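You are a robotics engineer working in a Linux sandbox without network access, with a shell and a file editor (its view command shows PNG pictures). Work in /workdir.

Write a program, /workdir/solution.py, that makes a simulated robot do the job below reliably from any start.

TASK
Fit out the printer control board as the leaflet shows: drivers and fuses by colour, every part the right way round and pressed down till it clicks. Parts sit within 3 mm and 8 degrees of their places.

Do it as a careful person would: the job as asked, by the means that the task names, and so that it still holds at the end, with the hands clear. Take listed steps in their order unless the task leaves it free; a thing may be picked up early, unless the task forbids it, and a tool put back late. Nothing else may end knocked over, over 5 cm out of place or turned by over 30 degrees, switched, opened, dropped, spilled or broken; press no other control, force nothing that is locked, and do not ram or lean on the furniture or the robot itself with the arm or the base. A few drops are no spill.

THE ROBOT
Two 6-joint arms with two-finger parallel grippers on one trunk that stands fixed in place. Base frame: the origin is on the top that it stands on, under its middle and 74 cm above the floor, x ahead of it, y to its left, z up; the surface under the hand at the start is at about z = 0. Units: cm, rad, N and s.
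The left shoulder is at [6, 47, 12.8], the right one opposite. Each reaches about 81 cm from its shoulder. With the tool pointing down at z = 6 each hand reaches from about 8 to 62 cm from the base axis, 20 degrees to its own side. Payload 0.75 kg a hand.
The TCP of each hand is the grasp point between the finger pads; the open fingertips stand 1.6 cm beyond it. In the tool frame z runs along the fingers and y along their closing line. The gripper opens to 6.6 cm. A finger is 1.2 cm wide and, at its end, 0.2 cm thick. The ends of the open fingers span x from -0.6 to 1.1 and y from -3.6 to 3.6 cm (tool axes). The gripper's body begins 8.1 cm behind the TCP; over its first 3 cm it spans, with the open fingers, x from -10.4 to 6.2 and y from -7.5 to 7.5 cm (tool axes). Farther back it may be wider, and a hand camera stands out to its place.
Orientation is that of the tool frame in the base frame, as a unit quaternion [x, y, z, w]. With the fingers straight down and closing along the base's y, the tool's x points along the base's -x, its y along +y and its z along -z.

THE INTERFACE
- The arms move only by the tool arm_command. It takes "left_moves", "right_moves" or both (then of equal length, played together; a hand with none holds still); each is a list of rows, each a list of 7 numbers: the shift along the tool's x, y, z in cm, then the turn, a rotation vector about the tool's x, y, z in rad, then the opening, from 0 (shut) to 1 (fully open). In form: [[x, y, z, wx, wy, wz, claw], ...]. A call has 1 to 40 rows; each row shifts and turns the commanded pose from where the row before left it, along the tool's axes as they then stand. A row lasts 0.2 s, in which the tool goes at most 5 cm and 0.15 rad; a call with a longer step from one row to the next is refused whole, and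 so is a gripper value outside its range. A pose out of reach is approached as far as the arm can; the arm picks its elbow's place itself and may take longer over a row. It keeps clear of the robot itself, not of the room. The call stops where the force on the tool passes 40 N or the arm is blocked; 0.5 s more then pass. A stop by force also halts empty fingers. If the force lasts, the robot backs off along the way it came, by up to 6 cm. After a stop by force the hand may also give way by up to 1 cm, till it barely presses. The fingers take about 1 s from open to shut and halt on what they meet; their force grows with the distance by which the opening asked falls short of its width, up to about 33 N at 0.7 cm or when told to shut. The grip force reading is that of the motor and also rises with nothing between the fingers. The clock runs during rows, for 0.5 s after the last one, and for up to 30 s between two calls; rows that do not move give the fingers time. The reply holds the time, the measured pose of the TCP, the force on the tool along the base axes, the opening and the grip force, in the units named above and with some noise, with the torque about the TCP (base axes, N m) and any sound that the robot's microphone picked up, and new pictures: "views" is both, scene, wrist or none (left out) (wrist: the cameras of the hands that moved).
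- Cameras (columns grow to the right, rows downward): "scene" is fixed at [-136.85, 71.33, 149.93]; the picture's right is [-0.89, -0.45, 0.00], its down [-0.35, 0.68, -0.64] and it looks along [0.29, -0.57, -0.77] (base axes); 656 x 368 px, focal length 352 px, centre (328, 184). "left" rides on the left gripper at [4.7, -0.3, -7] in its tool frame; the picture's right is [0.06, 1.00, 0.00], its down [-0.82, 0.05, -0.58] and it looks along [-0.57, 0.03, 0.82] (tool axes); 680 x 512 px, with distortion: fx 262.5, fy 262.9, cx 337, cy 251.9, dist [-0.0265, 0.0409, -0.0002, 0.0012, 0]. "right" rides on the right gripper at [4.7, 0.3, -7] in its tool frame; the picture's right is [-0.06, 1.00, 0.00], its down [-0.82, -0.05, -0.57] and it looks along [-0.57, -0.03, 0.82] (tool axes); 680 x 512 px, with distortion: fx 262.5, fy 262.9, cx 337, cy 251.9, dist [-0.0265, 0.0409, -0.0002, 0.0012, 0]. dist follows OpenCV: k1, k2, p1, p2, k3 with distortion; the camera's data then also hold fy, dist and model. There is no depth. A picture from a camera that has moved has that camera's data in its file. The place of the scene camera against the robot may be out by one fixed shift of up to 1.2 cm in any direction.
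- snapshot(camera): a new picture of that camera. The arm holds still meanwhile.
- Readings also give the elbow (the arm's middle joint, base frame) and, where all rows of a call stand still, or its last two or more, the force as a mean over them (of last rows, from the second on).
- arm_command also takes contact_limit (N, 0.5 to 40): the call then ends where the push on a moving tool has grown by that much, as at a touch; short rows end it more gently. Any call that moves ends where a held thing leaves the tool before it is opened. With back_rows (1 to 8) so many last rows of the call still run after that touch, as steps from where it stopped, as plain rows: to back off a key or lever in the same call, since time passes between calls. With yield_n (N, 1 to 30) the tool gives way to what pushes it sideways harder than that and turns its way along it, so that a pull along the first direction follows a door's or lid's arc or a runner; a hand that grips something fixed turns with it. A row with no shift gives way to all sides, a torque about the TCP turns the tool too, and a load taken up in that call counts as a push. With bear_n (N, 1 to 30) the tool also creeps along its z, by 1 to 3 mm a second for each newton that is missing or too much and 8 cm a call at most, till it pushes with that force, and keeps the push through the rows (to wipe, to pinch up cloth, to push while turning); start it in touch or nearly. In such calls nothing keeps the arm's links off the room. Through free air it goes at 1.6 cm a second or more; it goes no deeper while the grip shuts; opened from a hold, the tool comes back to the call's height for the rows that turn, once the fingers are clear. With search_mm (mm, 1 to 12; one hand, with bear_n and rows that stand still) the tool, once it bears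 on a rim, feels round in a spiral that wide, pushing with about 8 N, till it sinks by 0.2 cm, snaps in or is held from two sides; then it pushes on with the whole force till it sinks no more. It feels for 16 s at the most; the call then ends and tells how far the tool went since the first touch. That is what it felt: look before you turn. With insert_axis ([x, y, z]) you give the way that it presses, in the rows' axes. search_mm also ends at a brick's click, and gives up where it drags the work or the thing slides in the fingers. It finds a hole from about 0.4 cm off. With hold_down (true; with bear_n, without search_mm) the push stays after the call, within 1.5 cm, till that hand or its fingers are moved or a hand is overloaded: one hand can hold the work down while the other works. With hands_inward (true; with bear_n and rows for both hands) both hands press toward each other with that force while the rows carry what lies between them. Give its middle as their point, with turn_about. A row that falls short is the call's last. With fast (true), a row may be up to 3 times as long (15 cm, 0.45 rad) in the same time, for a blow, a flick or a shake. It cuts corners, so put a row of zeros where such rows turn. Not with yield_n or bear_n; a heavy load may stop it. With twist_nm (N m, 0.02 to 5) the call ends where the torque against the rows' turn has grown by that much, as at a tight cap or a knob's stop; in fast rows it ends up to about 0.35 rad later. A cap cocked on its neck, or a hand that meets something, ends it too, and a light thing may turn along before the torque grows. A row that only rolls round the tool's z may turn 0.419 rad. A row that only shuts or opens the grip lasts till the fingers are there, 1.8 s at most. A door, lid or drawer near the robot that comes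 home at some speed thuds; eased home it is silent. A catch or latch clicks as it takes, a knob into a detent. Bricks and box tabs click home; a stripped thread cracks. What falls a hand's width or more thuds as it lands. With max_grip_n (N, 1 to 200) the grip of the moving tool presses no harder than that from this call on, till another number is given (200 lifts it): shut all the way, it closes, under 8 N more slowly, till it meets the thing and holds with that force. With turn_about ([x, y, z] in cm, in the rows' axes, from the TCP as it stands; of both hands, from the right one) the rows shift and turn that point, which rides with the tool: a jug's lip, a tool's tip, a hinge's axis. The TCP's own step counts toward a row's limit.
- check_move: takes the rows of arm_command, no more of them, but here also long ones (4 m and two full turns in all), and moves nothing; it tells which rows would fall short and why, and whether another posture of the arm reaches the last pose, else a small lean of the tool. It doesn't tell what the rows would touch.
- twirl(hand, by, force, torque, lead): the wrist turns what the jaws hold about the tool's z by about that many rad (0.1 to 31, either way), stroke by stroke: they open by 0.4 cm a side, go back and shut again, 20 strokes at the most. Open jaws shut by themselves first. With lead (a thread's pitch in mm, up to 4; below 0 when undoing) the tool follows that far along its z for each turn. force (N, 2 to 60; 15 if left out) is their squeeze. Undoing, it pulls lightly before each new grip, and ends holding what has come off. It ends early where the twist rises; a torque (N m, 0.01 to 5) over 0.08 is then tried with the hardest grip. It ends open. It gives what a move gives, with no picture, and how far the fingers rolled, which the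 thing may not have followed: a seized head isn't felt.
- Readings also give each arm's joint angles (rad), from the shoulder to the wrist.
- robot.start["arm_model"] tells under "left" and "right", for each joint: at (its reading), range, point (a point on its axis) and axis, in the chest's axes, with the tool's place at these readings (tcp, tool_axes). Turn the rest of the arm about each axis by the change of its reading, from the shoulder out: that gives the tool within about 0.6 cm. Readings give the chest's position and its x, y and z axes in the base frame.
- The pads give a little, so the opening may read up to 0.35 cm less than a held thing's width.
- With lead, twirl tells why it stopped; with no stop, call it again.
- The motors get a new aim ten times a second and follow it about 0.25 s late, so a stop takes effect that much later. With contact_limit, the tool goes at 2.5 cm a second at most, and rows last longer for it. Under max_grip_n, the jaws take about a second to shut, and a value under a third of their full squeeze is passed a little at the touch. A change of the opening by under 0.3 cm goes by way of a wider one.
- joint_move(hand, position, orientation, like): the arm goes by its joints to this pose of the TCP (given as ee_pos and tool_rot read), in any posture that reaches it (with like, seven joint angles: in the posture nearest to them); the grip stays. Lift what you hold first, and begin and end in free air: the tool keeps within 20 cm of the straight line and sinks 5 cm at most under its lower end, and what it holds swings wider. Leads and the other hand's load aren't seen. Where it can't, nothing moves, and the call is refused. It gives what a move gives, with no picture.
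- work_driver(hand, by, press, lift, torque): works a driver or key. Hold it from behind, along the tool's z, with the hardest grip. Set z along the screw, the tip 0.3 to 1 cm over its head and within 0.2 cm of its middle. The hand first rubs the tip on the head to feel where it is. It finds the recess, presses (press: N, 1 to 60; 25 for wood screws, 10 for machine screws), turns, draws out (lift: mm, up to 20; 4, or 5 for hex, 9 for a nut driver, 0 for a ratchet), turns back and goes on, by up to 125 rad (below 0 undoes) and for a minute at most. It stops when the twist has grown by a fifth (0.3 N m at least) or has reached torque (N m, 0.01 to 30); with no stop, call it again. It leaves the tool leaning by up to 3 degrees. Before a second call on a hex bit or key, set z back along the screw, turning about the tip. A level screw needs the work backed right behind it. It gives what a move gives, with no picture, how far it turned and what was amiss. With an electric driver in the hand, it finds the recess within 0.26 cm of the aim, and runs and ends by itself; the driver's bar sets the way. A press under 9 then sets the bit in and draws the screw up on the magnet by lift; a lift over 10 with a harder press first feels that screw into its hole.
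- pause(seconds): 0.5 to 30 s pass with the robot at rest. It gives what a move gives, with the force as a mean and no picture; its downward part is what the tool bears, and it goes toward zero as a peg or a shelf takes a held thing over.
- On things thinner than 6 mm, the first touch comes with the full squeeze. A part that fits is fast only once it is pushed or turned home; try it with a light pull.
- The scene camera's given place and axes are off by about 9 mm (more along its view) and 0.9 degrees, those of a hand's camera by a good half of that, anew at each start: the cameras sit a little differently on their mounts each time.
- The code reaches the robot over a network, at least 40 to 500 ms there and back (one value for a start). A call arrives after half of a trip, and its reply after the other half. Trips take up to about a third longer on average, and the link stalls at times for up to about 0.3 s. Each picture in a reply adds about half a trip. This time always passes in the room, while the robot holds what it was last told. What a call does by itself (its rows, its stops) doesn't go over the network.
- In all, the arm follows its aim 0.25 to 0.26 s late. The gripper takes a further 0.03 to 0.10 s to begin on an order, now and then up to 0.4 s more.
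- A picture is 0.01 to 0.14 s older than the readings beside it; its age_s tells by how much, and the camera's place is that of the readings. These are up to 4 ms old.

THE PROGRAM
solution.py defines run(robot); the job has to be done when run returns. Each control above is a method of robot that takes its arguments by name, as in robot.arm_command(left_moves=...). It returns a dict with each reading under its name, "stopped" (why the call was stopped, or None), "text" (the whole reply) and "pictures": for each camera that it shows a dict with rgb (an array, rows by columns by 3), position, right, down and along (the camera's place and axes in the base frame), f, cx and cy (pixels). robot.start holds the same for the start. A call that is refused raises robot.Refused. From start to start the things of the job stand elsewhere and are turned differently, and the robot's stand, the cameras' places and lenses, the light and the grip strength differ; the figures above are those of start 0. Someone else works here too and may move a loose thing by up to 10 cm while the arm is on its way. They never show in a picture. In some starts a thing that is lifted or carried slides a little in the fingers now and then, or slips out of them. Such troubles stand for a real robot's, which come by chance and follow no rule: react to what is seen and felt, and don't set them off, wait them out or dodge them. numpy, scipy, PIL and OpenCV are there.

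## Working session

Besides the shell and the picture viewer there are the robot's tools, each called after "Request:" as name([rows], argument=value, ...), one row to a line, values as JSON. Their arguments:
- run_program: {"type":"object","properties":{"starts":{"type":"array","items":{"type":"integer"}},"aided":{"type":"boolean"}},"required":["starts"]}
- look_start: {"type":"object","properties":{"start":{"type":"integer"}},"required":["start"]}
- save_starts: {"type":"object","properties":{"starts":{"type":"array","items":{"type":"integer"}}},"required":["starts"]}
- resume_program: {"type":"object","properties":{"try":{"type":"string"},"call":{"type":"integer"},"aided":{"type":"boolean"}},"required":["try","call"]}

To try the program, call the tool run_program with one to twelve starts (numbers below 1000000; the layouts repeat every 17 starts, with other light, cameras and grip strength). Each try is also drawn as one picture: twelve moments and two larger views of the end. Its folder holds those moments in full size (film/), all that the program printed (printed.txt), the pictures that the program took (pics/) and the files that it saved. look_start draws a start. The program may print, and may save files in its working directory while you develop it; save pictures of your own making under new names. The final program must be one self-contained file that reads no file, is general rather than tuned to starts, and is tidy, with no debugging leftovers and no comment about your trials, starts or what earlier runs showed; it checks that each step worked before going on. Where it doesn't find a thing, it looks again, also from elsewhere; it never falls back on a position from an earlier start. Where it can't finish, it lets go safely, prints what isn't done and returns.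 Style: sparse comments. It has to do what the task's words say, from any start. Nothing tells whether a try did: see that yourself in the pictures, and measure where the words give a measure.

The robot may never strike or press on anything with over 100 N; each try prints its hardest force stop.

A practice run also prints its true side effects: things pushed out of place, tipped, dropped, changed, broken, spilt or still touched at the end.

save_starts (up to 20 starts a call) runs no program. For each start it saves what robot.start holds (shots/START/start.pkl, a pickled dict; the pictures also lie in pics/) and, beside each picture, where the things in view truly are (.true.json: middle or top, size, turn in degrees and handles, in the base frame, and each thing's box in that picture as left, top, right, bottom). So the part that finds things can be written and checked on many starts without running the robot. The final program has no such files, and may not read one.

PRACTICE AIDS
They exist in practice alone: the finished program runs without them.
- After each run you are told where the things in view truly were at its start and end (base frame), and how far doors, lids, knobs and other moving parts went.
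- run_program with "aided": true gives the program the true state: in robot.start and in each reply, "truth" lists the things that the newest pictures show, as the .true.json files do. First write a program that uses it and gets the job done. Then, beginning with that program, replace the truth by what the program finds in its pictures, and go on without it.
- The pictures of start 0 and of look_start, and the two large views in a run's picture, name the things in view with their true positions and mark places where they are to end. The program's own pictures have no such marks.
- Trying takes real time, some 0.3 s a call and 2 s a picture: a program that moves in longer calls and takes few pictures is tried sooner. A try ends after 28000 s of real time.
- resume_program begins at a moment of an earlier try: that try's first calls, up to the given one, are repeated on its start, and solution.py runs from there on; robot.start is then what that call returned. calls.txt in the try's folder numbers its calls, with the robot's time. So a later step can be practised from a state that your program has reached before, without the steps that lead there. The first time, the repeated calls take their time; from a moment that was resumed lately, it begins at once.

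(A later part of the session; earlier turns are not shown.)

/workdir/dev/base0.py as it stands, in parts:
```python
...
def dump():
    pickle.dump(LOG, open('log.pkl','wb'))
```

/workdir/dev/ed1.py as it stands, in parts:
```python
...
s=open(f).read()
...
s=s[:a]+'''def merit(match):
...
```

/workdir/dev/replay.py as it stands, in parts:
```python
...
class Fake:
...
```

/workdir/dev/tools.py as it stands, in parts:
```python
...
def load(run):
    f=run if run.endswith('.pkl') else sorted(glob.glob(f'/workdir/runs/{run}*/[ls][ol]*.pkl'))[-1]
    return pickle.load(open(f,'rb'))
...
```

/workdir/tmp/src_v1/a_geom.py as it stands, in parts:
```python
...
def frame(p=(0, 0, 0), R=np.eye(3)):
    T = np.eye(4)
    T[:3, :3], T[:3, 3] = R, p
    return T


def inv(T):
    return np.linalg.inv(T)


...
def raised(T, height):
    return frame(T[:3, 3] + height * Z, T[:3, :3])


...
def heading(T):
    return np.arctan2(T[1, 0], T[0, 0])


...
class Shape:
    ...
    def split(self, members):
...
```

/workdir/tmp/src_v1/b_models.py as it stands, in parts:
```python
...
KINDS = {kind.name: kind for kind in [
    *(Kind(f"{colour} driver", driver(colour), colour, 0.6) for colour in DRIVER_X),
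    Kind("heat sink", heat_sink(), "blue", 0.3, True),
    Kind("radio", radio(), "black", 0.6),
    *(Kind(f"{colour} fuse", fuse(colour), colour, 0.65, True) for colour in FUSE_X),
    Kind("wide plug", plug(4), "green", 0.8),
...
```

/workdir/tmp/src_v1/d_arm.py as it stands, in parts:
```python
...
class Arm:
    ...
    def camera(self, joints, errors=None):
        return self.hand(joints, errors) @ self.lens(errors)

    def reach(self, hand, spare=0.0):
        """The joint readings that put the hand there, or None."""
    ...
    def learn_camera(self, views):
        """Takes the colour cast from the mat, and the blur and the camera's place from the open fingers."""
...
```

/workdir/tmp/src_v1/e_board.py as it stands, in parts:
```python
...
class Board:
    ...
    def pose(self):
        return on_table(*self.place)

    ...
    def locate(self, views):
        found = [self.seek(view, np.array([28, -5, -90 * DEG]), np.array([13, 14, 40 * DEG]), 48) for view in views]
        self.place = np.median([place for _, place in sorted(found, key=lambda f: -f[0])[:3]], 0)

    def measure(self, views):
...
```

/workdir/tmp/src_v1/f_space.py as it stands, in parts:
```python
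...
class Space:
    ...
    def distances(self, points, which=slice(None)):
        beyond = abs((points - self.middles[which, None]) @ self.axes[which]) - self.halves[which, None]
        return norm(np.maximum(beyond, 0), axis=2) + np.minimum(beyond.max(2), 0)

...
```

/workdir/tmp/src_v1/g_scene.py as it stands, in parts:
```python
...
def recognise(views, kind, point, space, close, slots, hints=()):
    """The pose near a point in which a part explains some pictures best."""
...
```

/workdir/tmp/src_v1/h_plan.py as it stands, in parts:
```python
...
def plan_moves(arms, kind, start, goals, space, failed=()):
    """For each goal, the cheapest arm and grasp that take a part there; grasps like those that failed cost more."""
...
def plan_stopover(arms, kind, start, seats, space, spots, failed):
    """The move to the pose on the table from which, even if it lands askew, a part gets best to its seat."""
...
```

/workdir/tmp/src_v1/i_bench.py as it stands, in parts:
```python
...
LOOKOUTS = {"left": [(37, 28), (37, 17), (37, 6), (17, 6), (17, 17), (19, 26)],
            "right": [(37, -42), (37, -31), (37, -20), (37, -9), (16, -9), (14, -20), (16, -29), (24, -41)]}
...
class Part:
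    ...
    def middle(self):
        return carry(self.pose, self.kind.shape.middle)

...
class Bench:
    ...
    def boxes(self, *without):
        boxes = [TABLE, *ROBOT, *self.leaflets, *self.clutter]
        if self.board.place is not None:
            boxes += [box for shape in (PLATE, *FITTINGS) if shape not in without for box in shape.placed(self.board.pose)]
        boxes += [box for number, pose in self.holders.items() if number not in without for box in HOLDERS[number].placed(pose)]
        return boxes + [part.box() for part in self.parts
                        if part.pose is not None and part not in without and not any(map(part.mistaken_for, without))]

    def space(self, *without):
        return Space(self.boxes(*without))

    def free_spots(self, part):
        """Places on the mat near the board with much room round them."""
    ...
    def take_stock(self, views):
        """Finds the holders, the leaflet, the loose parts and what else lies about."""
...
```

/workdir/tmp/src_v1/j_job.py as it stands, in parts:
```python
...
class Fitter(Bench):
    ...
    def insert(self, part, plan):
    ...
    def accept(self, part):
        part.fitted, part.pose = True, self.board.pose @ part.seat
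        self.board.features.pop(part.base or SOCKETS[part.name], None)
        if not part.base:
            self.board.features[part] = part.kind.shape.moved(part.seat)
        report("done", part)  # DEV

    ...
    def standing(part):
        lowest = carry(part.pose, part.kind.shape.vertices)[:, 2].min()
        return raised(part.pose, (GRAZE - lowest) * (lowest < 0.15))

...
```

```bash
cd /workdir && grep -n "class Chart" -A150 src/g_scene.py | cut -d- -f2- | head -170
```

```text
207:class Chart:
    """Pictures laid over each other at some height, the nearer ones counting more."""

    def __init__(self, views, height):
        self.layers = []
        for view in views:
            points = carry(inv(view.camera), np.dstack([GRID, np.zeros(GRID.shape[:2]) + height]))
            pixels = view.project(points).astype(np.float32)
            weight = cv2.remap(view.clear, pixels, None, cv2.INTER_NEAREST) * (points[..., 2] > 1)
            self.layers.append((cv2.remap(smooth(view.rgb, 0.7), pixels, None, cv2.INTER_LINEAR),
                                (weight * (view.camera[2, 3] / norm(points, axis=2)) ** 4).astype(np.float32)))
        self.weight = sum(weight for _, weight in self.layers)

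    def share(self, test, *values):
        return sum(test(rgb, *values) * weight for rgb, weight in self.layers) / (self.weight + 0.01)

    def holders(self):
        """The poses of the grey trays that show in full, by their number."""
        grey = (smooth(self.share(tinted, -0.04, 0.08, 30, 140), 1) > 0.45).astype(np.uint8)
        found, light = {}, self.share(lambda rgb: np.minimum(rgb[..., 1], 110))
        for contour in cv2.findContours(grey, cv2.RETR_EXTERNAL, cv2.CHAIN_APPROX_NONE)[0]:
            middle, size, angle = cv2.minAreaRect(contour)
            if abs(min(size) * CELL - 10.8) < 1.5 and abs(max(size) * CELL - 15.6) < 1.5:
                def misses(x):
                    local = (GRID[0, 0] + contour[:, 0] * CELL - x[:2]) @ rot(x[2] * Z)[:2, :2]
                    return (abs(local) - x[3:] / 2).max(1)

                yaw = ((angle + 90 * (size[0] > size[1])) % 180 - 180) * DEG
                x = least_squares(misses, [*GRID[0, 0] + np.multiply(middle, CELL), yaw, 10.8, 15.6], loss="cauchy", f_scale=0.15).x
                poses = [(number, on_table(*x[:2], x[2] + turn)) for number in (0, 1) for turn in (0, np.pi)]
                found.update([min(poses, key=lambda pose: light[footprint(HOLDERS[pose[0]].placed(pose[1])[1:], 0)].mean())])
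        return found

    def covered(self, weight):
        return (self.share(tinted, -0.133, -0.064, 70, 215) < 0.35) & (self.weight > weight)

    def leaflets(self):
        """Boxes for the white sheets that lean back behind the work."""
        white, boxes = self.share(tinted, 0, 0, 90, 400), []
        count, labels = cv2.connectedComponents((self.covered(0.02) & (GRID > (41, -48)).all(2)).astype(np.uint8))
        for mask in (labels == label for label in range(1, count)):
            if white[mask].sum() * CELL ** 2 > 10 and mask.any(1).sum() > 4:
                front = GRID[mask.any(1), mask[mask.any(1)].argmax(1)]
                slope, offset = siegelslopes(front[:, 0], front[:, 1])
                foot = on_table(offset, 0, -np.arctan(slope))
                behind, along = ((GRID[mask] - (offset, 0)) @ foot[:2, :2]).T
                ends = along[behind < 2]
                boxes.append((foot @ frame(R=rot(27 * DEG * Y)), (0, ends.min() - 0.5, 0), (14, ends.max() + 0.5, 31), "mirror"))
        return boxes

    def clutter(self, known):
        """Boxes for whatever else lies on the mat."""
        other = self.covered(0.05) & ~footprint(known, 1)
        other = cv2.morphologyEx(other.astype(np.uint8), cv2.MORPH_OPEN, np.ones((3, 3), np.uint8))
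        rectangles = map(cv2.minAreaRect, cv2.findContours(other, cv2.RETR_EXTERNAL, cv2.CHAIN_APPROX_SIMPLE)[0])
        return [(on_table(*GRID[0, 0] + np.multiply(middle, CELL), angle * DEG), (-w * CELL / 2, -d * CELL / 2, 0),
                 (w * CELL / 2, d * CELL / 2, 2.6), "mat") for middle, (w, d), angle in rectangles if w * d * CELL ** 2 < 200]

    def spots(self, colour, known, allowed):
        """The middles of small patches of a colour that no known thing accounts for, the clearest first."""
        if colour == "black":
            share = self.share(tinted, 0, -0.03, 75, 400) + self.share(lambda rgb: rgb.max(2) < 55)
        else:
            share = self.share(likeness, colour)
        twins = ("mirror", "white", "grey", "black") if colour == "black" else (colour,)
        share = share * ~footprint([box for box in known if box[3] in twins and box[2][2] > 1], 0.25)
        strength = smooth(share, 0.5 / CELL) - 1.4 * smooth(share, 1.5 / CELL)
        peaks = (strength == grow(strength, 4)) & (strength > 0.025) & allowed
        return [np.r_[spot, 1.3] for spot in GRID[peaks][np.argsort(-strength[peaks])]]


def footprint(boxes, margin):
    mask = np.zeros(GRID.shape[:2], np.uint8)
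    for T, lo, hi, _ in boxes:
        corners = cell_of(carry(T, lo + CORNERS * np.subtract(hi, lo)))
        cv2.fillConvexPoly(mask, cv2.convexHull(np.rint(corners).astype(np.int32)), 1)
    return grow(mask, int(margin / CELL)) > 0


def best_views(views, point, count):
    """The nearest pictures that show what lies round a point."""
    def shows(view):
        points = carry(inv(view.camera), point + 1.8 * (CORNERS - 0.5))
        return points[:, 2].min() > 3 and map_coordinates(view.clear, view.project(points).T[::-1], order=0).all()

    return sorted(filter(shows, views), key=lambda view: norm(view.camera[:3, 3] - point))[:count]
```

```bash
cd /workdir && cat > tmp/m.py <<'E'
import sys,glob,cv2,numpy as np
d=sys.argv[1]; a,b=map(int,sys.argv[2].split(':'))
fs=[f for f in sorted(glob.glob(f'/workdir/runs/{d}/pics/*.png')) if a<=int(f.split('/')[-1][:3])<b]
print(len(fs))
ims=[]
for f in fs[:30]:
    c=cv2.resize(cv2.imread(f)[40:400,100:580],(288,216),interpolation=cv2.INTER_AREA); cv2.putText(c,f.split('/')[-1][:5],(3,18),0,.6,(0,255,255),2); ims.append(c)
ims+=[0*ims[0]]*(-len(ims)%6)
cv2.imwrite('/workdir/tmp/v.png',np.vstack([np.hstack(ims[k:k+6]) for k in range(0,len(ims),6)]))
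E
./py tmp/m.py 041_start95 273:336
```

```text
37
```

View /workdir/tmp/v.png

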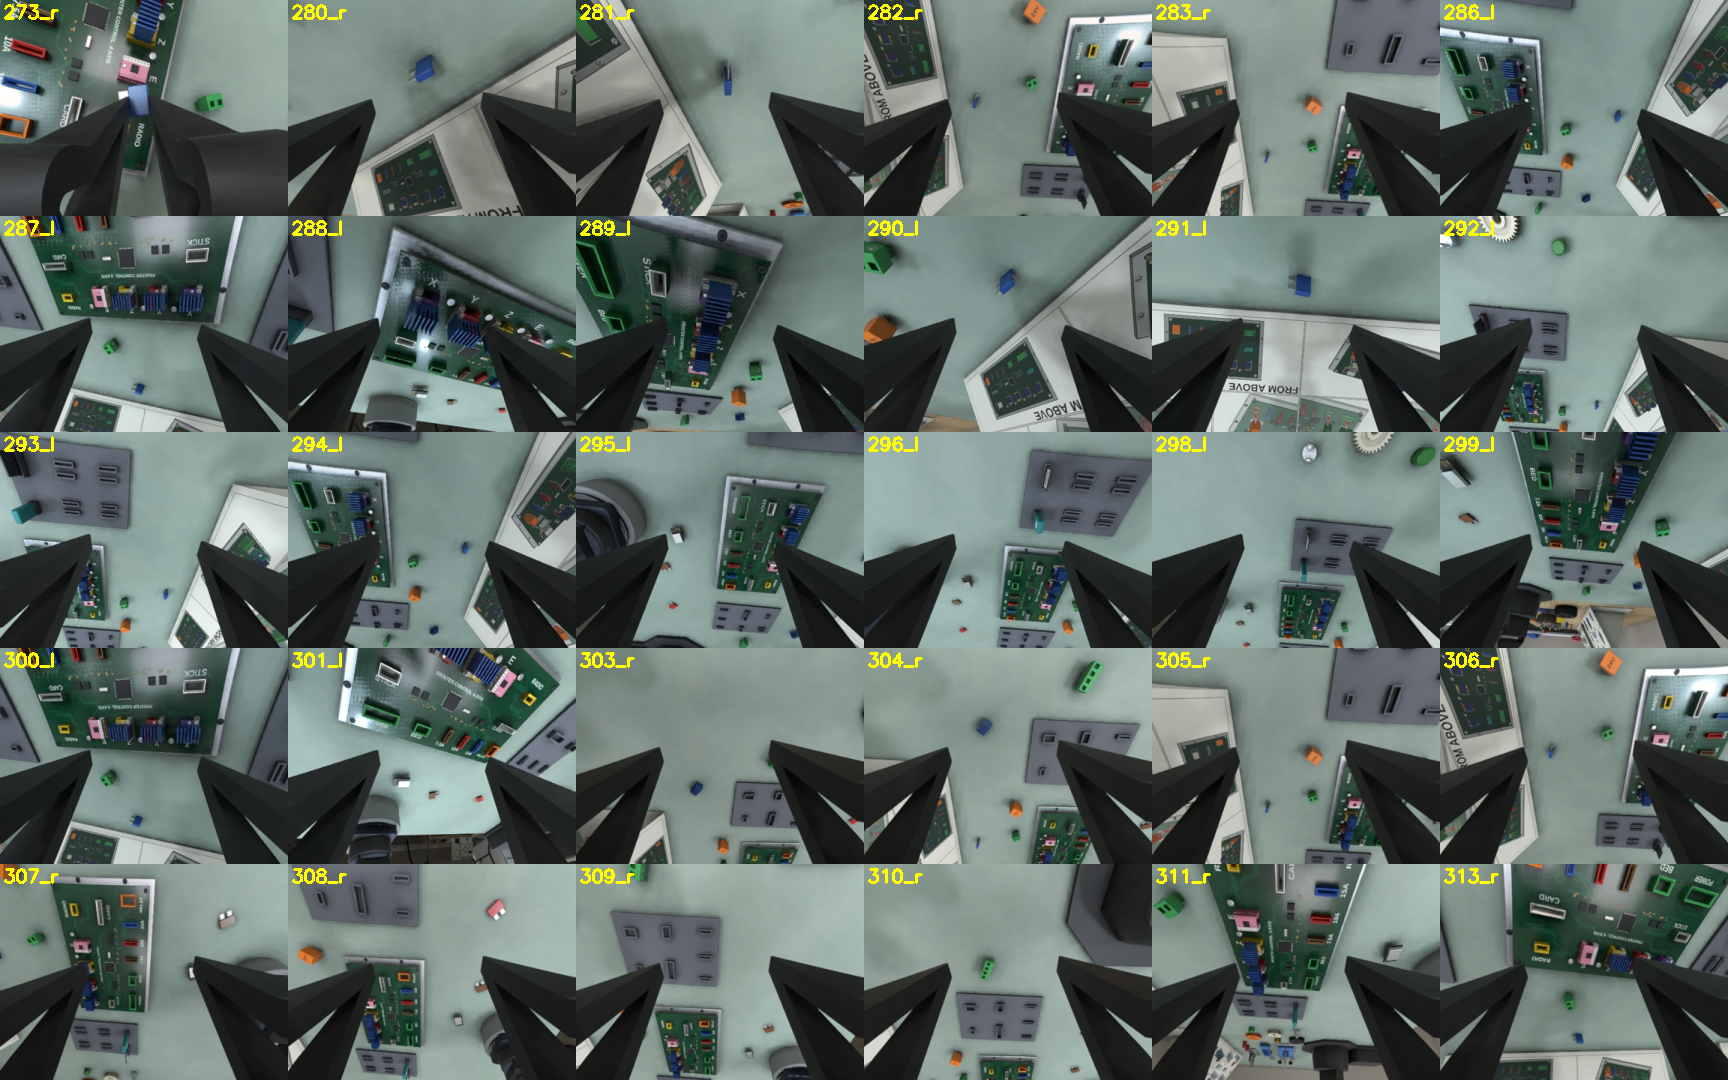

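```bash
cd /workdir && ./py tmp/m.py 041_start95 226:275; sed -n 1,206p src/g_scene.py
```

```text
18
from f_space import *

# ---------------------------------------------------------------- recognising a part

SPAN = 1.3
SUPPORTS = np.array([0, 0.65, PCB, PCB + 0.7])
YAWS = np.arange(0, 360, 20) * DEG
UPS = sorted((np.array(up) / norm(up) for up in itertools.product((0, 1, -1), repeat=3) if any(up)), key=np.count_nonzero)


def surprise(difference, tint=0):
    """How unlikely a difference of colours is; `tint` gives more weight to what is not one of brightness."""
    squares = (1 + tint) * (difference ** 2).sum(-1) - tint * difference.sum(-1) ** 2 / 3
    return np.log1p(np.minimum(squares, 3000) / 120)


class Crop(View):
    """The piece of a picture round a point, with the colour and the depth of what is known to lie there."""

    def __init__(self, view, point, radius, resolution, space):
        spot = carry(inv(view.camera), point)
        pixels = view.focal[0] / max(spot[2], 1)
        scale, half = min(1, resolution / pixels), int(min(radius * pixels * norm(view.rays(view.project(spot))), 250))
        corner = view.project(spot).astype(int) - half
        rgb, clear = (view.patch(image, *corner, *corner + 2 * half) for image in (view.rgb, view.clear))
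        self.width = self.height = max(int(2 * half * scale), 1)
        scale, size = self.width / (2 * half), (self.width, self.height)
        self.rgb, self.clear = (cv2.resize(image, size, interpolation=cv2.INTER_AREA) for image in (rgb, clear))
        self.focal, self.centre = view.focal * scale, (view.centre - corner + 0.5) * scale - 0.5
        self.camera, self.blur, self.pixels = view.camera, max(view.blur * scale, 0.55), pixels * scale
        rays = self.rays((np.indices((56, 56))[::-1].reshape(2, -1).T + 0.5) * self.width / 56 - 0.5)
        self.known, depth = (each.reshape(56, 56) for each in space.cast(self.camera[:3, 3], rays @ self.camera[:3, :3].T))
        self.depth = cv2.resize(np.where(self.known == "mat", np.inf, depth), size, interpolation=cv2.INTER_NEAREST_EXACT)


class Patch(Crop):
    """A crop that tells how much better a part's colours explain each pixel than the known things do."""

    def __init__(self, view, kind, point, resolution, space):
        super().__init__(view, point, norm(kind.shape.size) / 2 + SPAN, resolution, space)
        size, self.tint, self.ribbed = self.clear.shape, kind.tint, kind.ribbed
        self.strange = surprise(self.rgb + 255)
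        for colour in np.unique(self.known):
            mask = (self.known == colour).astype(np.uint8)
            inner, outer = (cv2.resize(each, size) > 0 for each in (mask, grow(mask, 2)))
            miss = self.miss("steel" if colour == "mirror" else colour) + 0.8
            if colour in ("mat", "tray", "lacquer") and self.clear[inner].any():
                ground = nearest_shade(np.median(self.rgb[inner & (self.clear > 0)], 0)[None, None], COLOURS[colour])[0, 0]
                light = np.clip(self.rgb @ ground / (ground @ ground), 0.62, 1.15)
                miss = surprise(self.rgb - light[..., None] * ground, self.tint)
            self.strange[outer] = np.minimum(self.strange, miss)[outer]
        self.gains = {colour: self.clear * (self.strange - 0.3 - self.miss(colour)) for colour in set(kind.shape.colours)}
        self.gains["mirror"] = 0 * self.strange
        own = kind.telling if kind.colour == "black" else [kind.colour]
        likely = np.maximum(np.max([self.gains[colour] for colour in own], 0) - 0.5, 0)
        self.agreeing = {colour: self.miss(colour) < np.clip(self.strange - 0.6, 0.7, 1.6) for colour in kind.telling}
        self.likely = cv2.morphologyEx(likely, cv2.MORPH_OPEN, np.ones((2 * int(0.5 + self.blur) + 1,) * 2))
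        self.foreign, self.halo = 1 - np.minimum(likely / 1.5, 1), 0.5 if kind.colour == "black" else 0.9

    def miss(self, colour):
        return surprise(self.rgb - nearest_shade(self.rgb, COLOURS[colour]), self.tint)

    def scores(self, shape, T, places):
        """How well a shape's colours fit, turned as in T, with its middle at each of some places."""
        T = inv(self.camera) @ T
        middle, pixels = self.project(carry(T, shape.middle)), self.project(carry(T, shape.corners))
        window = np.r_[pixels.min(0), pixels.max(0) + 2].astype(int)
        groups, total = shape.group[shape.draw(self, T, window, 2)], 0 * self.strange
        for colour, gain in self.gains.items():
            mask = np.array([0] + [c == colour != "mirror" for c in shape.colours], np.float32)[groups]
            if mask.sum() > 12:
                mask = cv2.resize(mask, None, fx=0.5, fy=0.5, interpolation=cv2.INTER_AREA)
                total = total + cv2.filter2D(gain, -1, mask, anchor=np.rint(middle - window[:2]).astype(int).tolist(),
                                             borderType=cv2.BORDER_CONSTANT)
        return map_coordinates(total, self.project(carry(inv(self.camera), places)).T[::-1], order=1) * self.worth(T)

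    def worth(self, T):
        """The area that a pixel stands for."""
        return T[2, 3] ** 3 / norm(T[:3, 3]) / self.focal.prod()


def merit(match):
    """For a drawn part: how much better it explains its pixels than the known things do, its area, how much of its
    telling colours shows, how much of them should, and how rough the match is."""
    (x0, y0, x1, y1), view, colours = match.window, match.view, np.array(match.shape.colours)
    near, cover = (match.pixels[0] + y0, match.pixels[1] + x0), match.cover[match.pixels][:, 1:]
    allowed = nearest_shade(match.paints[None], [COLOURS[colour] for colour in colours])[0]
    miss = surprise(match.residual + cover @ (match.paints - allowed), view.tint)
    # Metal mirrors any colour, so it only has to stand out from what lies behind it.
    backdrops = [match.behind[match.pixels], *match.paints[(colours != "metal") & (cover.max(0) > 0.9)]]
    contrast = np.min([surprise(view.rgb[near] - backdrop) for backdrop in backdrops], 0)
    glint = np.maximum(view.strange[near], contrast) + 0.7 * np.minimum(contrast, 1.5) - 1.9
    metal = np.clip(4 * cover @ (colours == "metal") - 0.5, 0, 1)
    plain = np.minimum(cover @ np.where(colours == "mirror", 0.45, 3), 1) * (1 - metal)
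    beyond = np.ones_like(view.clear)
    beyond[y0:y1, x0:x1] = match.cover[..., 0] > 0.9
    beside = beyond & (cv2.distanceTransform(beyond, cv2.DIST_L2, 3) < view.halo * view.pixels)
    score = plain @ (view.strange[near] - miss) + metal @ glint - (view.likely * beside).sum()
    if view.ribbed:
        # Ribs fit a smooth face too, so edges that do not show count against them.
        faint = np.exp(-((match.paints[:, None] - match.paints) ** 2).sum(2) / 600) - np.eye(len(colours))
        score -= 2 * (cover @ faint * cover).sum()
    agreeing = np.concatenate([mask[near][cover @ (colours == colour) > 0.85] for colour, mask in view.agreeing.items()])
    return np.array([score, cover.sum(), agreeing.sum(), agreeing.size, plain @ miss]) * view.worth(match.T)


def judge(patches, kind, T, matches=None):
    matches = matches or [Match(patch, kind.shape, inv(patch.camera) @ T) for patch in patches]
    score, area, agreeing, telling, rough = sum((merit(match) for match in matches if match.seen > 0.2), np.zeros(5))
    return SimpleNamespace(kind=kind, pose=T, middle=carry(T, kind.shape.middle), score=score / len(patches),
                           fit=score / (area + 0.5), agreement=agreeing / (telling + 0.1), rough=rough / (area + 0.1))


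def resting(shape, T):
    """The pose flat on the nearest support that T stands for, or None if T is clearly tilted."""
    up = max(UPS[:6], key=lambda up: T[2, :3] @ up)
    if T[2, :3] @ up < np.cos(8 * DEG):
        return None
    R = rot(np.cross(T[:3, :3] @ up, Z)) @ T[:3, :3]
    T = frame(carry(T, shape.middle) - R @ shape.middle, R)
    drops = np.array([0, 0.6, 0.78, PCB]) - carry(T, shape.corners)[:, 2].min()
    return raised(T, min(drops, key=abs) * (abs(drops).min() < 0.25))


def lying(up, yaw):
    """The turn that brings a direction of a part to the top."""
    return rot(yaw * Z) @ rot(np.arccos(up[2]) * X) @ rot(np.arctan2(*up[:2]) * Z)


def guesses(patches, kind, point, turns):
    """For each turn the best pose on a coarse grid round a point, the likeliest first."""
    shape, steps, options = kind.shape, np.arange(-SPAN, SPAN, 0.12), []
    grid = np.array(list(itertools.product(point[0] + steps, point[1] + steps, SUPPORTS)))
    for R in turns:
        places = grid - ((shape.vertices - shape.middle) @ R[2]).min() * Z
        scores = sum(patch.scores(shape, frame(point - R @ shape.middle, R), places) for patch in patches)
        options.append((scores.max() * (1 if abs(R[2]).max() > 0.99 else 0.93),
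                        frame(places[scores.argmax()] - R @ shape.middle, R)))
    return [T for _, T in sorted(options, key=lambda option: -option[0])]


def distinct(kind, poses, count):
    kept = []
    for T in poses:
        if len(kept) < count and all(kind.turn_between(T, other) > 0.6 for other in kept):
            kept.append(T)
    return kept


def adjust(patches, kind, T, doubt, guess=None, **options):
    T, _, matches = refine([(patch, kind.shape) for patch in patches], T, inv(doubt), guess, **options)
    return judge(patches, kind, T, matches)


def recognise(views, kind, point, space, close, slots, hints=()):
    """The pose near a point in which a part explains some pictures best."""
    def fitted(T, shifts=(0.4, 0.4, 0.25), turns=0.3, rounds=7):
        doubt = doubt_about(carry(T, kind.shape.middle), T, np.eye(3), shifts, turns)
        return adjust(patches, kind, T, doubt, rounds=rounds, slack=0.08 if close else 0.15)

    def expected(found):
        return any(kind.turn_between(found.pose, T) < 0.25 and norm((found.pose - T)[:3, 3]) < 0.6 for T in slots)

    def worth(found):
        lowest = carry(found.pose, kind.shape.vertices)[:, 2].min()
        odd = 0.04 * (resting(kind.shape, found.pose) is None) + 0.5 * max(-0.25 - lowest, lowest - 3, 0)
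        return found.score - odd * abs(found.score) + 0.7 * expected(found)

    def ranked(found):
        return sorted(found, key=worth, reverse=True)

    patches = [Patch(view, kind, point, 11, space) for view in views]
    turns = [lying(up, yaw) for up in UPS[:26 if close else 18 if kind.name == "radio" else 6] for yaw in YAWS
             if len(kind.turns) == 1 or (*up[:2], yaw < 3) > (0, 0, False)]
    starts = distinct(kind, guesses(patches, kind, point, turns), 8 if close else 3)
    found = ranked([*map(fitted, starts), *(fitted(T, turns=0.05) for T in (*slots, *hints))])
    if not close:
        return found[0]
    others = ranked(judge(patches, kind, found[0].pose @ turn) for turn in kind.lookalikes)
    found = ranked([*found, *map(fitted, distinct(kind, [each.pose for each in others], 7))])
    patches = [Patch(view, kind, found[0].middle, 40, space) for view in views]
    found = ranked(fitted(T, rounds=10) for T in distinct(kind, [each.pose for each in found], 3))
    found = ranked([*found, *(fitted(found[0].pose @ frame(R=rot(turn * Z))) for turn in (0, np.pi))])
    flat = resting(kind.shape, found[0].pose)
    best = found[0] if flat is None else fitted(flat, (0.4, 0.4, 0.06), (0.008, 0.008, 0.2))
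    rivals = [worth(each) for each in found if kind.turn_between(each.pose, best.pose) > 0.4]
    best.lead = worth(found[0]) - max(rivals, default=0)
    best.belief = min(best.fit / kind.good_fit, 1.5) + best.agreement + 0.5 * min(best.lead, 1) + 0.8 * expected(best)
    return best


# ---------------------------------------------------------------- the table from above

CELL = 0.25
GRID = np.dstack(np.meshgrid(np.arange(-6, 64, CELL), np.arange(-58, 42, CELL)))


def cell_of(points):
    return (points[..., :2] - GRID[0, 0]) / CELL


def tinted(rgb, red, blue, dark, light):
    tint = np.log((rgb[..., ::2] + 1) / (rgb[..., 1:2] + 1))
    return (abs(tint - (red, blue)) < 0.065).all(2) & (dark < rgb[..., 1]) & (rgb[..., 1] < light)
```

View /workdir/tmp/v.png

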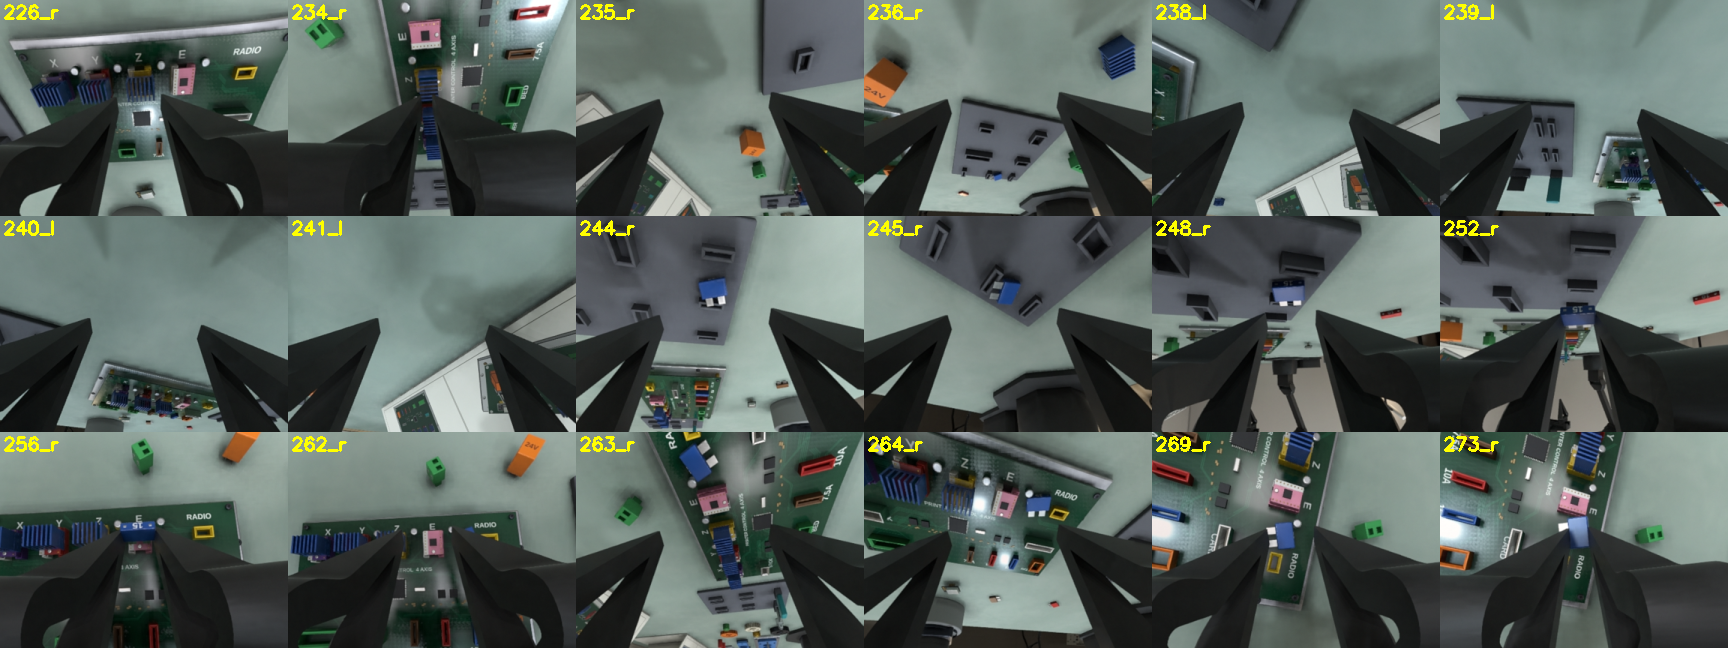

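```bash
cd /workdir && cat dev/t_plan_card.py; cat dev/replay.py; cat src/e_board.py | head -120
```

```text
from replay import *
from h_plan import *
np.set_printoptions(precision=2,suppress=True)
for r in sorted(glob.glob('/workdir/runs/03[78]*/slim.pkl')):
    R=Run(r); i,d=[(i,d) for i,d in R.tagged('exam') if d['kind']=='card'][0]; k=KINDS['card']
    seat=R.B@frame((*SOCKETS['card'].middle[:2],PCB))
    p=plan_moves(list(R.arms.values()),k,d['found'],[seat],Space(d['boxes']))[0]
    print(r[-11:-9],d['found'][:2,3].round(),p.arm.side,'%.2f'%p.cost,p.width,'xz %.2f'%(seat@p.grasp)[2,0],p.arm.reach(d['found']@p.grasp),p.arm.reach(seat@p.grasp))
from calib import *
from d_arm import *
class Fake:
    def __init__(s,start): s.start=start
def dec(e): return dict(e,pictures={k:dict(p,rgb=img(e,k)) for k,p in e['pictures'].items()})
def arm_views(L,side,tags=('survey',)):
    es=[dec(e) for e in L if e['side']==side and e['tag'] in tags]
    a=Arm(Fake(es[0]),side); vs=[]
    for e in es: a.read(e); v=a.view(); v.e=e; vs.append(v)
    a.learn_camera(vs); return a,vs
def notes(e,tag): return [d for t,d in e.get('notes',[]) if t==tag]
class Run:
    def __init__(s,f):
        s.L=L=load(f); s.arms={k:Arm(Fake(L[0]),k) for k in('left','right')}
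        c=[d for e in L for d in notes(e,'calib')][-1]; s.place=c['place']; s.B=on_table(*s.place)
        for k,a in s.arms.items(): a.__dict__.update(c['arms'][k])
    def view(s,i):
        e=dec(s.L[i]); a=s.arms[[k for k in e['pictures'] if k!='scene'][0]]; a.read(e); v=a.view(); v.cam=a.camera(v.joints); v.e=e; v.i=i; return v
    def tagged(s,tag): return [(i,d) for i,e in enumerate(s.L) for d in notes(e,tag)]
def crop(v,p,r=48,size=190,gam=.75):
    x,y=v.project(carry(inv(v.cam),np.array(p,float))).astype(int)
    return cv2.resize(np.clip(255*(v.patch(v.rgb,x-r,y-r,x+r,y+r)/215)**gam,0,255).astype(np.uint8),(size,size),interpolation=cv2.INTER_CUBIC)
def fitpic(v,shape,T,r=55,scale=2,gain=1.3,more=()):
    x,y=v.project(carry(T,shape.middle)); x=np.clip(x,r,680-r); y=np.clip(y,r,512-r)
    im=np.clip(v.patch(v.rgb,int(x-r),int(y-r),int(x+r),int(y+r))*gain,0,255).astype(np.uint8); im=cv2.resize(im,None,fx=scale,fy=scale,interpolation=cv2.INTER_CUBIC)
    win=(int(x-r),int(y-r),int(x-r)+2*r,int(y-r)+2*r); im=im[:2*r*scale,:2*r*scale]
    for s,t in [(shape,T),*more]:
        g=s.group[s.draw(v,t,win,scale)][:im.shape[0],:im.shape[1]]; e=(g!=np.roll(g,1,0))|(g!=np.roll(g,1,1)); im[e]=(im[e]*.4+np.array([255,0,255])*.6).astype(np.uint8)
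    return im
NAMES={'motor driver':'driver','wide terminal plug':'wide plug','narrow terminal plug':'narrow plug','radio module':'radio','memory stick':'stick','memory card':'card'}
def kind_of(name):
    for a,b in NAMES.items(): name=name.replace(a,b)
    return KINDS.get(name)
def survey(n):
    L=load(glob.glob('/workdir/data/00[56]_start%d.pkl'%n)[0]); c=load('/workdir/data/survey_calib.pkl')[n]; vs=[]; arms=[]
    for side in('left','right'):
        es=[dec(e) for e in L if e['side']==side and e['tag']=='survey']; a=Arm(Fake(es[0]),side); a.__dict__.update(c['arms'][side]); arms.append(a)
        for e in es: a.read(e); v=a.view(); v.cam=v.camera; vs.append(v)
    return arms,vs,c['place'],load('/workdir/data/layouts.pkl')[n%17]
def show(v,kind,T,more=(),size=260):
    c=inv(v.camera); p=carry(c@T,kind.shape.middle); r=int(v.focal[0]*(norm(kind.shape.size)/2+0.9)/p[2]); s=max(1,round(size/2/r))
    a=fitpic(v,kind.shape,c@T,r,s,1.25,[(sh,c@t) for sh,t in more]); x,y=v.project(p); x=np.clip(x,r,680-r); y=np.clip(y,r,512-r)
    b=np.clip(v.patch(v.rgb,int(x-r),int(y-r),int(x+r),int(y+r))*1.25,0,255).astype(np.uint8)
    return [cv2.resize(z,(size,size),interpolation=cv2.INTER_CUBIC) for z in(b,a)]
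def truth_at(L,i,kind,p):
    for e in L[i::-1][:40]:
        c=[t for t in e.get('truth') or [] if kind_of(t['name']) is kind]
        if c: return min(c,key=lambda t:norm(t['centre']-p))
def final_truth(L):
    last={}
    for e in L:
        for t in e.get('truth') or []:
            if kind_of(t['name']) and t['name']!='heat sink': last[kind_of(t['name']).name]=t
    return last
def true_board(R):
    P=[(SOCKETS[k].middle[:2],np.array(t['centre'][:2])) for k,t in final_truth(R.L).items() if norm(carry(R.B,SOCKETS[k].middle)[:2]-t['centre'][:2])<0.8 and t['tilt']<3]
    a,b=map(np.array,zip(*P))
    return on_table(*least_squares(lambda x:(carry(on_table(*x),np.c_[a,0*a[:,0]])[:,:2]-b).ravel(),R.place,loss='soft_l1',f_scale=0.05).x)
def space_at(R,i):
    d=[d for t in('exam','pre') for d in notes(R.L[i],t)][-1]; return d
from d_arm import *

# ---------------------------------------------------------------- the board, which also calibrates the arms


class Board:
    def __init__(self, arms):
        self.arms, self.place, self.sightings = arms, None, []
        self.features = {shape: shape for shape in (*SOCKETS.values(), *CHIPS)}

    @property
    def pose(self):
        return on_table(*self.place)

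    @staticmethod
    def seek(view, middle, span, steps):
        """The place on a grid at which the coloured sockets show best, and how well."""
        small = cv2.resize(view.rgb, None, fx=0.5, fy=0.5, interpolation=cv2.INTER_AREA)
        x, y, yaw = (g.ravel() for g in np.meshgrid(*np.linspace(middle - span, middle + span, steps).T))
        score, maps = 0, {}
        for shape in SOCKETS.values():
            colour, (px, py, _) = shape.colours[-1], shape.boxes[-1].mean(0)
            if colour != "mirror":
                if colour not in maps:
                    spots = likeness(small, colour) * view.clear[::2, ::2]
                    maps[colour] = np.pad(np.sqrt(smooth(spots, 52 / (view.camera[2, 3] - 2))), 1)
                points = np.c_[x + px * np.cos(yaw) - py * np.sin(yaw), y + px * np.sin(yaw) + py * np.cos(yaw), 0 * x + 1.9]
                pixels = np.rint(view.project(carry(inv(view.camera), points)) / 2 + 0.75).astype(int)
                u, v = np.clip(pixels, 0, np.add(small.shape[1::-1], 1)).T
                score = score + maps[colour][v, u]
        best = score.argmax()
        return score[best], np.array([x[best], y[best], yaw[best]])

    def sight(self, view, place, reaches, slack):
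        """Fits the board in one picture, starting from a place, and keeps the result if it is sound."""
        T = inv(view.camera) @ on_table(*place)
        prior = np.diag((slack * np.array([1, 1, 1, 0.06, 0.06, 0.06])) ** -2)
        shapes = list(self.features.values())
        for reach in reaches:
            T, agreeing = pull_in(view, shapes, T, prior, reach)
        if agreeing < 6:
            return None
        T, H, _ = refine([(view, shape) for shape in shapes], view.camera @ T, prior, on_table(*place), rounds=12)
        T, axes = inv(view.camera) @ T, np.kron(np.eye(2), view.camera[:3, :3])
        doubt = inv(axes.T @ H @ axes + 0.01 * prior) + np.diag([0.05] * 3 + [0.002] * 3) ** 2
        self.sightings.append((view.arm, view.joints, T, inv(np.linalg.cholesky(doubt))))
        return T

    def calibrate(self, rounds=3):
        """Finds the board's place and both arms' errors from all sightings; tells how many of them fit."""
        count = len(SPREAD)
        for _ in range(rounds):
            misses, J = np.zeros((len(self.sightings), 6)), np.zeros((len(self.sightings), 6, 3 + 2 * count))
            for k, (arm, joints, T, root) in enumerate(self.sightings):
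                def miss(x):
                    return root @ gap(T, inv(arm.camera(joints, x[3:])) @ on_table(*x[:3]))

                own = np.r_[0:3, 3 + count * self.arms.index(arm) + np.arange(count)]
                misses[k], J[k][:, own] = miss(np.r_[self.place, arm.errors]), slopes_of(miss, np.r_[self.place, arm.errors])
            prior = block_diag(1e-3 * np.eye(3), *(arm.certainty for arm in self.arms))
            pull = prior @ np.concatenate([np.zeros(3), *(arm.errors - arm.guess for arm in self.arms)])
            weight = np.ones(len(J))
            for _ in range(12):
                weighted = J * weight[:, None, None]
                step = -np.linalg.solve(np.einsum("kij,kil->jl", weighted, J) + prior,
                                        np.einsum("kij,ki->j", weighted, misses) + pull)
                weight = 1 / (1 + ((misses + J @ step) ** 2).sum(1) / 25)
            self.place = self.place + step[:3]
            for arm, change in zip(self.arms, step[3:].reshape(2, -1)):
                arm.errors = arm.errors + change
        self.weight = weight
        return min(sum(w > 0.35 for w, sighting in zip(weight, self.sightings) if sighting[0] is arm) for arm in self.arms)

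    def locate(self, views):
        found = [self.seek(view, np.array([28, -5, -90 * DEG]), np.array([13, 14, 40 * DEG]), 48) for view in views]
        self.place = np.median([place for _, place in sorted(found, key=lambda f: -f[0])[:3]], 0)

    def measure(self, views):
        for rough in (True, False):
            self.sightings = []
            for view in views:
                if rough:
                    score, place = self.seek(view, self.place, np.array([4.5, 4.5, 11 * DEG]), 34)
                    if score > 2:
                        self.sight(view, place, (30, 15, 6), 1.0)
                else:
                    self.sight(view, self.place, (10, 5), 0.3)
            fitting = self.calibrate()
            for view in views:
                view.camera = view.arm.camera(view.joints)
        return fitting
```

```bash
cd /workdir && cat > dev/frompics.py <<'E'
from replay import *
import builtins,json,pickle
builtins.say=builtins.report=builtins.note=lambda *a,**k:None
from j_job import *
np.set_printoptions(precision=2,suppress=True,linewidth=160)
class Pics:
    def __init__(s,d):
        s.d=d; s.files={int(f.split('/')[-1].split('_')[0]):f for f in glob.glob(f'/workdir/runs/{d}/pics/*.json') if 'true' not in f and 'scene' not in f}
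        start=pickle.load(open('/workdir/shots/0/start.pkl','rb'))
        s.F=F=Fitter(Fake(start)); s.arms={a.side:a for a in F.arms}
        s.order=[i for i in sorted(s.files) if i>0]
        views=[];near=[];k=0
        for arm in F.arms:
            n=len(LOOKOUTS[arm.side]); own=[s.view(i) for i in s.order[k:k+n]]; k+=n
            assert all(v.arm is arm for v in own)
            arm.learn_camera(own); views+=own; own=[v for v in own if abs(v.camera[1,3])<26]; F.board.locate(own)
            for _ in range(3):
                v=s.view(s.order[k])
                if v.arm is arm and v.camera[2,3]>14: own.append(v); views.append(v); k+=1
            near+=own
        print('fitting',F.board.measure(near),F.board.place)
        for v in views: v.camera=v.arm.camera(v.joints)
        s.views=views
    def view(s,i,width=6.6):
        f=s.files[i]; p=json.load(open(f)); p['rgb']=cv2.imread(f[:-4]+'png')[...,::-1]
        a=s.arms['left' if 'left' in f else 'right']
        C=frame(p['position'],Rotation.from_matrix(np.array([p[k] for k in('right','down','along')]).T).as_matrix())
        e,a.errors=a.errors,np.zeros(14); a.joints=a.reach(C@inv(a.mount),-1); a.errors=e
        a.reply={'pictures':{a.side:p}}; a.width=width; return a.view()
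E
cat > tmp/t95.py <<'E'
import sys; sys.path.insert(0,'/workdir/dev')
from frompics import *
P=Pics('041_start95'); F=P.F
F.take_stock(P.views)
for p in F.parts: print(p.name,None if p.pose is None else p.middle,[(l.middle[:2].round(),round(l.promise,1)) for l in p.leads[:6]] if 'pink' in p.name and p.base else '')
fuse=[p for p in F.parts if p.name=='blue fuse'][0]; sink=F.parts[7]
vs=[P.view(i) for i in(244,245)]
for k in('heat sink','blue fuse'):
    f=recognise(vs,KINDS[k],fuse.middle,F.space(fuse),True,[]); print(k,f.middle,'score %.2f fit %.2f agree %.2f lead %.2f belief %.2f rough %.2f'%(f.score,f.fit,f.agreement,f.lead,f.belief,f.rough))
for p in F.parts[:7]: F.accept(p)
F.take_stock([P.view(i) for i in P.order if 292<=i<=313])
for p in F.parts[7:]: print(p.name,None if p.pose is None else p.middle)
for b in F.leaflets+F.clutter: print(b[0][:3,3],heading(b[0]).round(2),np.array(b[1]),np.array(b[2]))
vs=[P.view(i) for i in(434,435)]
f=recognise(vs,fuse.kind,np.array([43,-3.3,1]),F.space(fuse),True,[]); print(f.pose,f.belief)
fuse.pose=f.pose
pickle.dump(dict(pose=f.pose,boxes=F.boxes(fuse),board=F.board.pose,errors=[a.errors for a in F.arms]),open('/workdir/tmp/t95.pkl','wb'))
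S=F.space(fuse); d=S.distances(fuse.middle[None])[:,0]
for k in np.argsort(d)[:5]: print(d[k],S.middles[k],S.halves[k],S.colours[k])
seats=[F.board.pose@fuse.seat@t for t in fuse.kind.turns]; st=F.standing(fuse)
print([p.cost for p in plan_moves(F.arms,fuse.kind,st,seats+[raised(st,1)],S)])
a,b=plan_stopover(F.arms,fuse.kind,st,seats,S,F.free_spots(fuse),[]); print(a.cost,b)
E
time ./py tmp/t95.py
```

```text
fitting 5 [23.55 -3.73 -1.57]
purple driver [36.98 22.58  0.43] 
red driver [41.58 -0.14  0.29] 
yellow driver [33.76 20.04  1.03] 
pink driver [25.45 15.47  0.92] 
heat sink of the purple driver [ 36.9  -22.9    0.78] 
heat sink of the red driver [40.95  6.17  0.67] 
heat sink of the yellow driver [37.35  9.8   0.89] 
heat sink of the pink driver [ 16.66 -35.85   0.87] [(array([37., 10.]), np.float64(9.0)), (array([ 37., -23.]), np.float64(10.7)), (array([ 19., -26.]), np.float64(6.2)), (array([41.,  6.]), np.float64(9.7)), (array([20., -8.]), 0.1), (array([28.,  3.]), np.float64(0.8))]
radio [ 9.77 -2.34  0.73] 
brown fuse [  6.74 -10.14   0.2 ] 
red fuse [  7.05 -22.07   0.22] 
blue fuse [ 19.55 -26.35   0.69] 
wide plug [ 27.19 -36.35   1.28] 
narrow plug [34.44 -6.74  0.99] 
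relay [ 34.87 -15.02   1.44] 
stick [21.01 12.89  2.83] 
card [21.02 18.35  2.19] 
heat sink [ 19.6  -26.68   0.29] score 4.82 fit 1.60 agree 0.92 lead 0.35 belief 2.60 rough 1.01
blue fuse [ 19.52 -26.29   1.09] score 7.65 fit 2.36 agree 0.98 lead 1.69 belief 2.98 rough 0.45
heat sink of the pink driver [ 40.39 -29.93   0.75]
radio [ 9.76 -2.41  0.68]
brown fuse [  6.75 -10.2    0.22]
red fuse [  7.05 -22.08   0.21]
blue fuse [42.9  -3.57  0.72]
wide plug [ 27.17 -36.36   1.27]
narrow plug [34.4  -6.73  1.04]
relay [ 34.87 -15.02   1.47]
stick [21.   12.88  2.8 ]
card [21.02 18.35  2.19]
[47.86  0.    0.  ] -0.02 [  0.   -24.01   0.  ] [14.  18.8 31. ]
[46.25  0.    0.  ] 0.0 [ 0.   34.25  0.  ] [14.   42.25 31.  ]
[-5.25 41.25  0.  ] 1.57 [-0.5  -0.75  0.  ] [0.5  0.75 2.6 ]
[25.75 39.5   0.  ] 1.57 [-2.25 -1.    0.  ] [2.25 1.   2.6 ]
[33.75 38.25  0.  ] 1.57 [-3.5  -2.75  0.  ] [3.5  2.75 2.6 ]
[19.25 38.25  0.  ] 1.57 [-3.5 -2.5  0. ] [3.5 2.5 2.6]
[60.88 32.12  0.  ] 1.57 [-0.88 -1.12  0.  ] [0.88 1.12 2.6 ]
[26.5  33.12  0.  ] 1.57 [-2.88 -2.    0.  ] [2.88 2.   2.6 ]
[33.12 30.12  0.  ] 1.57 [-0.88 -0.88  0.  ] [0.88 0.88 2.6 ]
[19.38 29.38  0.  ] 1.57 [-0.38 -0.38  0.  ] [0.38 0.38 2.6 ]
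[ -4.   -39.88   0.  ] 1.57 [-0.62 -0.75  0.  ] [0.62 0.75 2.6 ]
[ -5.5 -41.5   0. ] 0.79 [-0.71 -0.35  0.  ] [0.71 0.35 2.6 ]
[ 31.75 -55.38   0.  ] 1.57 [ -2.62 -17.5    0.  ] [ 2.62 17.5   2.6 ]
[[-0.97 -0.01  0.23 42.63]
 [ 0.23  0.01  0.97 -4.68]
 [-0.01  1.   -0.01  0.96]
 [ 0.    0.    0.    1.  ]] 2.638513306125207
0.954122415337471 [24.5  0.  -2.5] [74.5 99.   2.5] mat
5.016972656116651 [61.06 -2.91 10.63] [ 7.  21.4 15.5] mirror
8.131758294622195 [34.4  -6.73  1.04] [0.76 0.65 1.14] green
12.295550456321408 [23.55 -3.73  0.35] [11.    7.    0.35] mirror
12.978120704159355 [ 34.87 -15.02   1.47] [0.77 0.99 1.45] orange
[inf, inf, np.float64(3.098084581036818)]
inf 6.457280192250038
real	1m51.941s
user	1m51.658s
sys	0m0.188s
```

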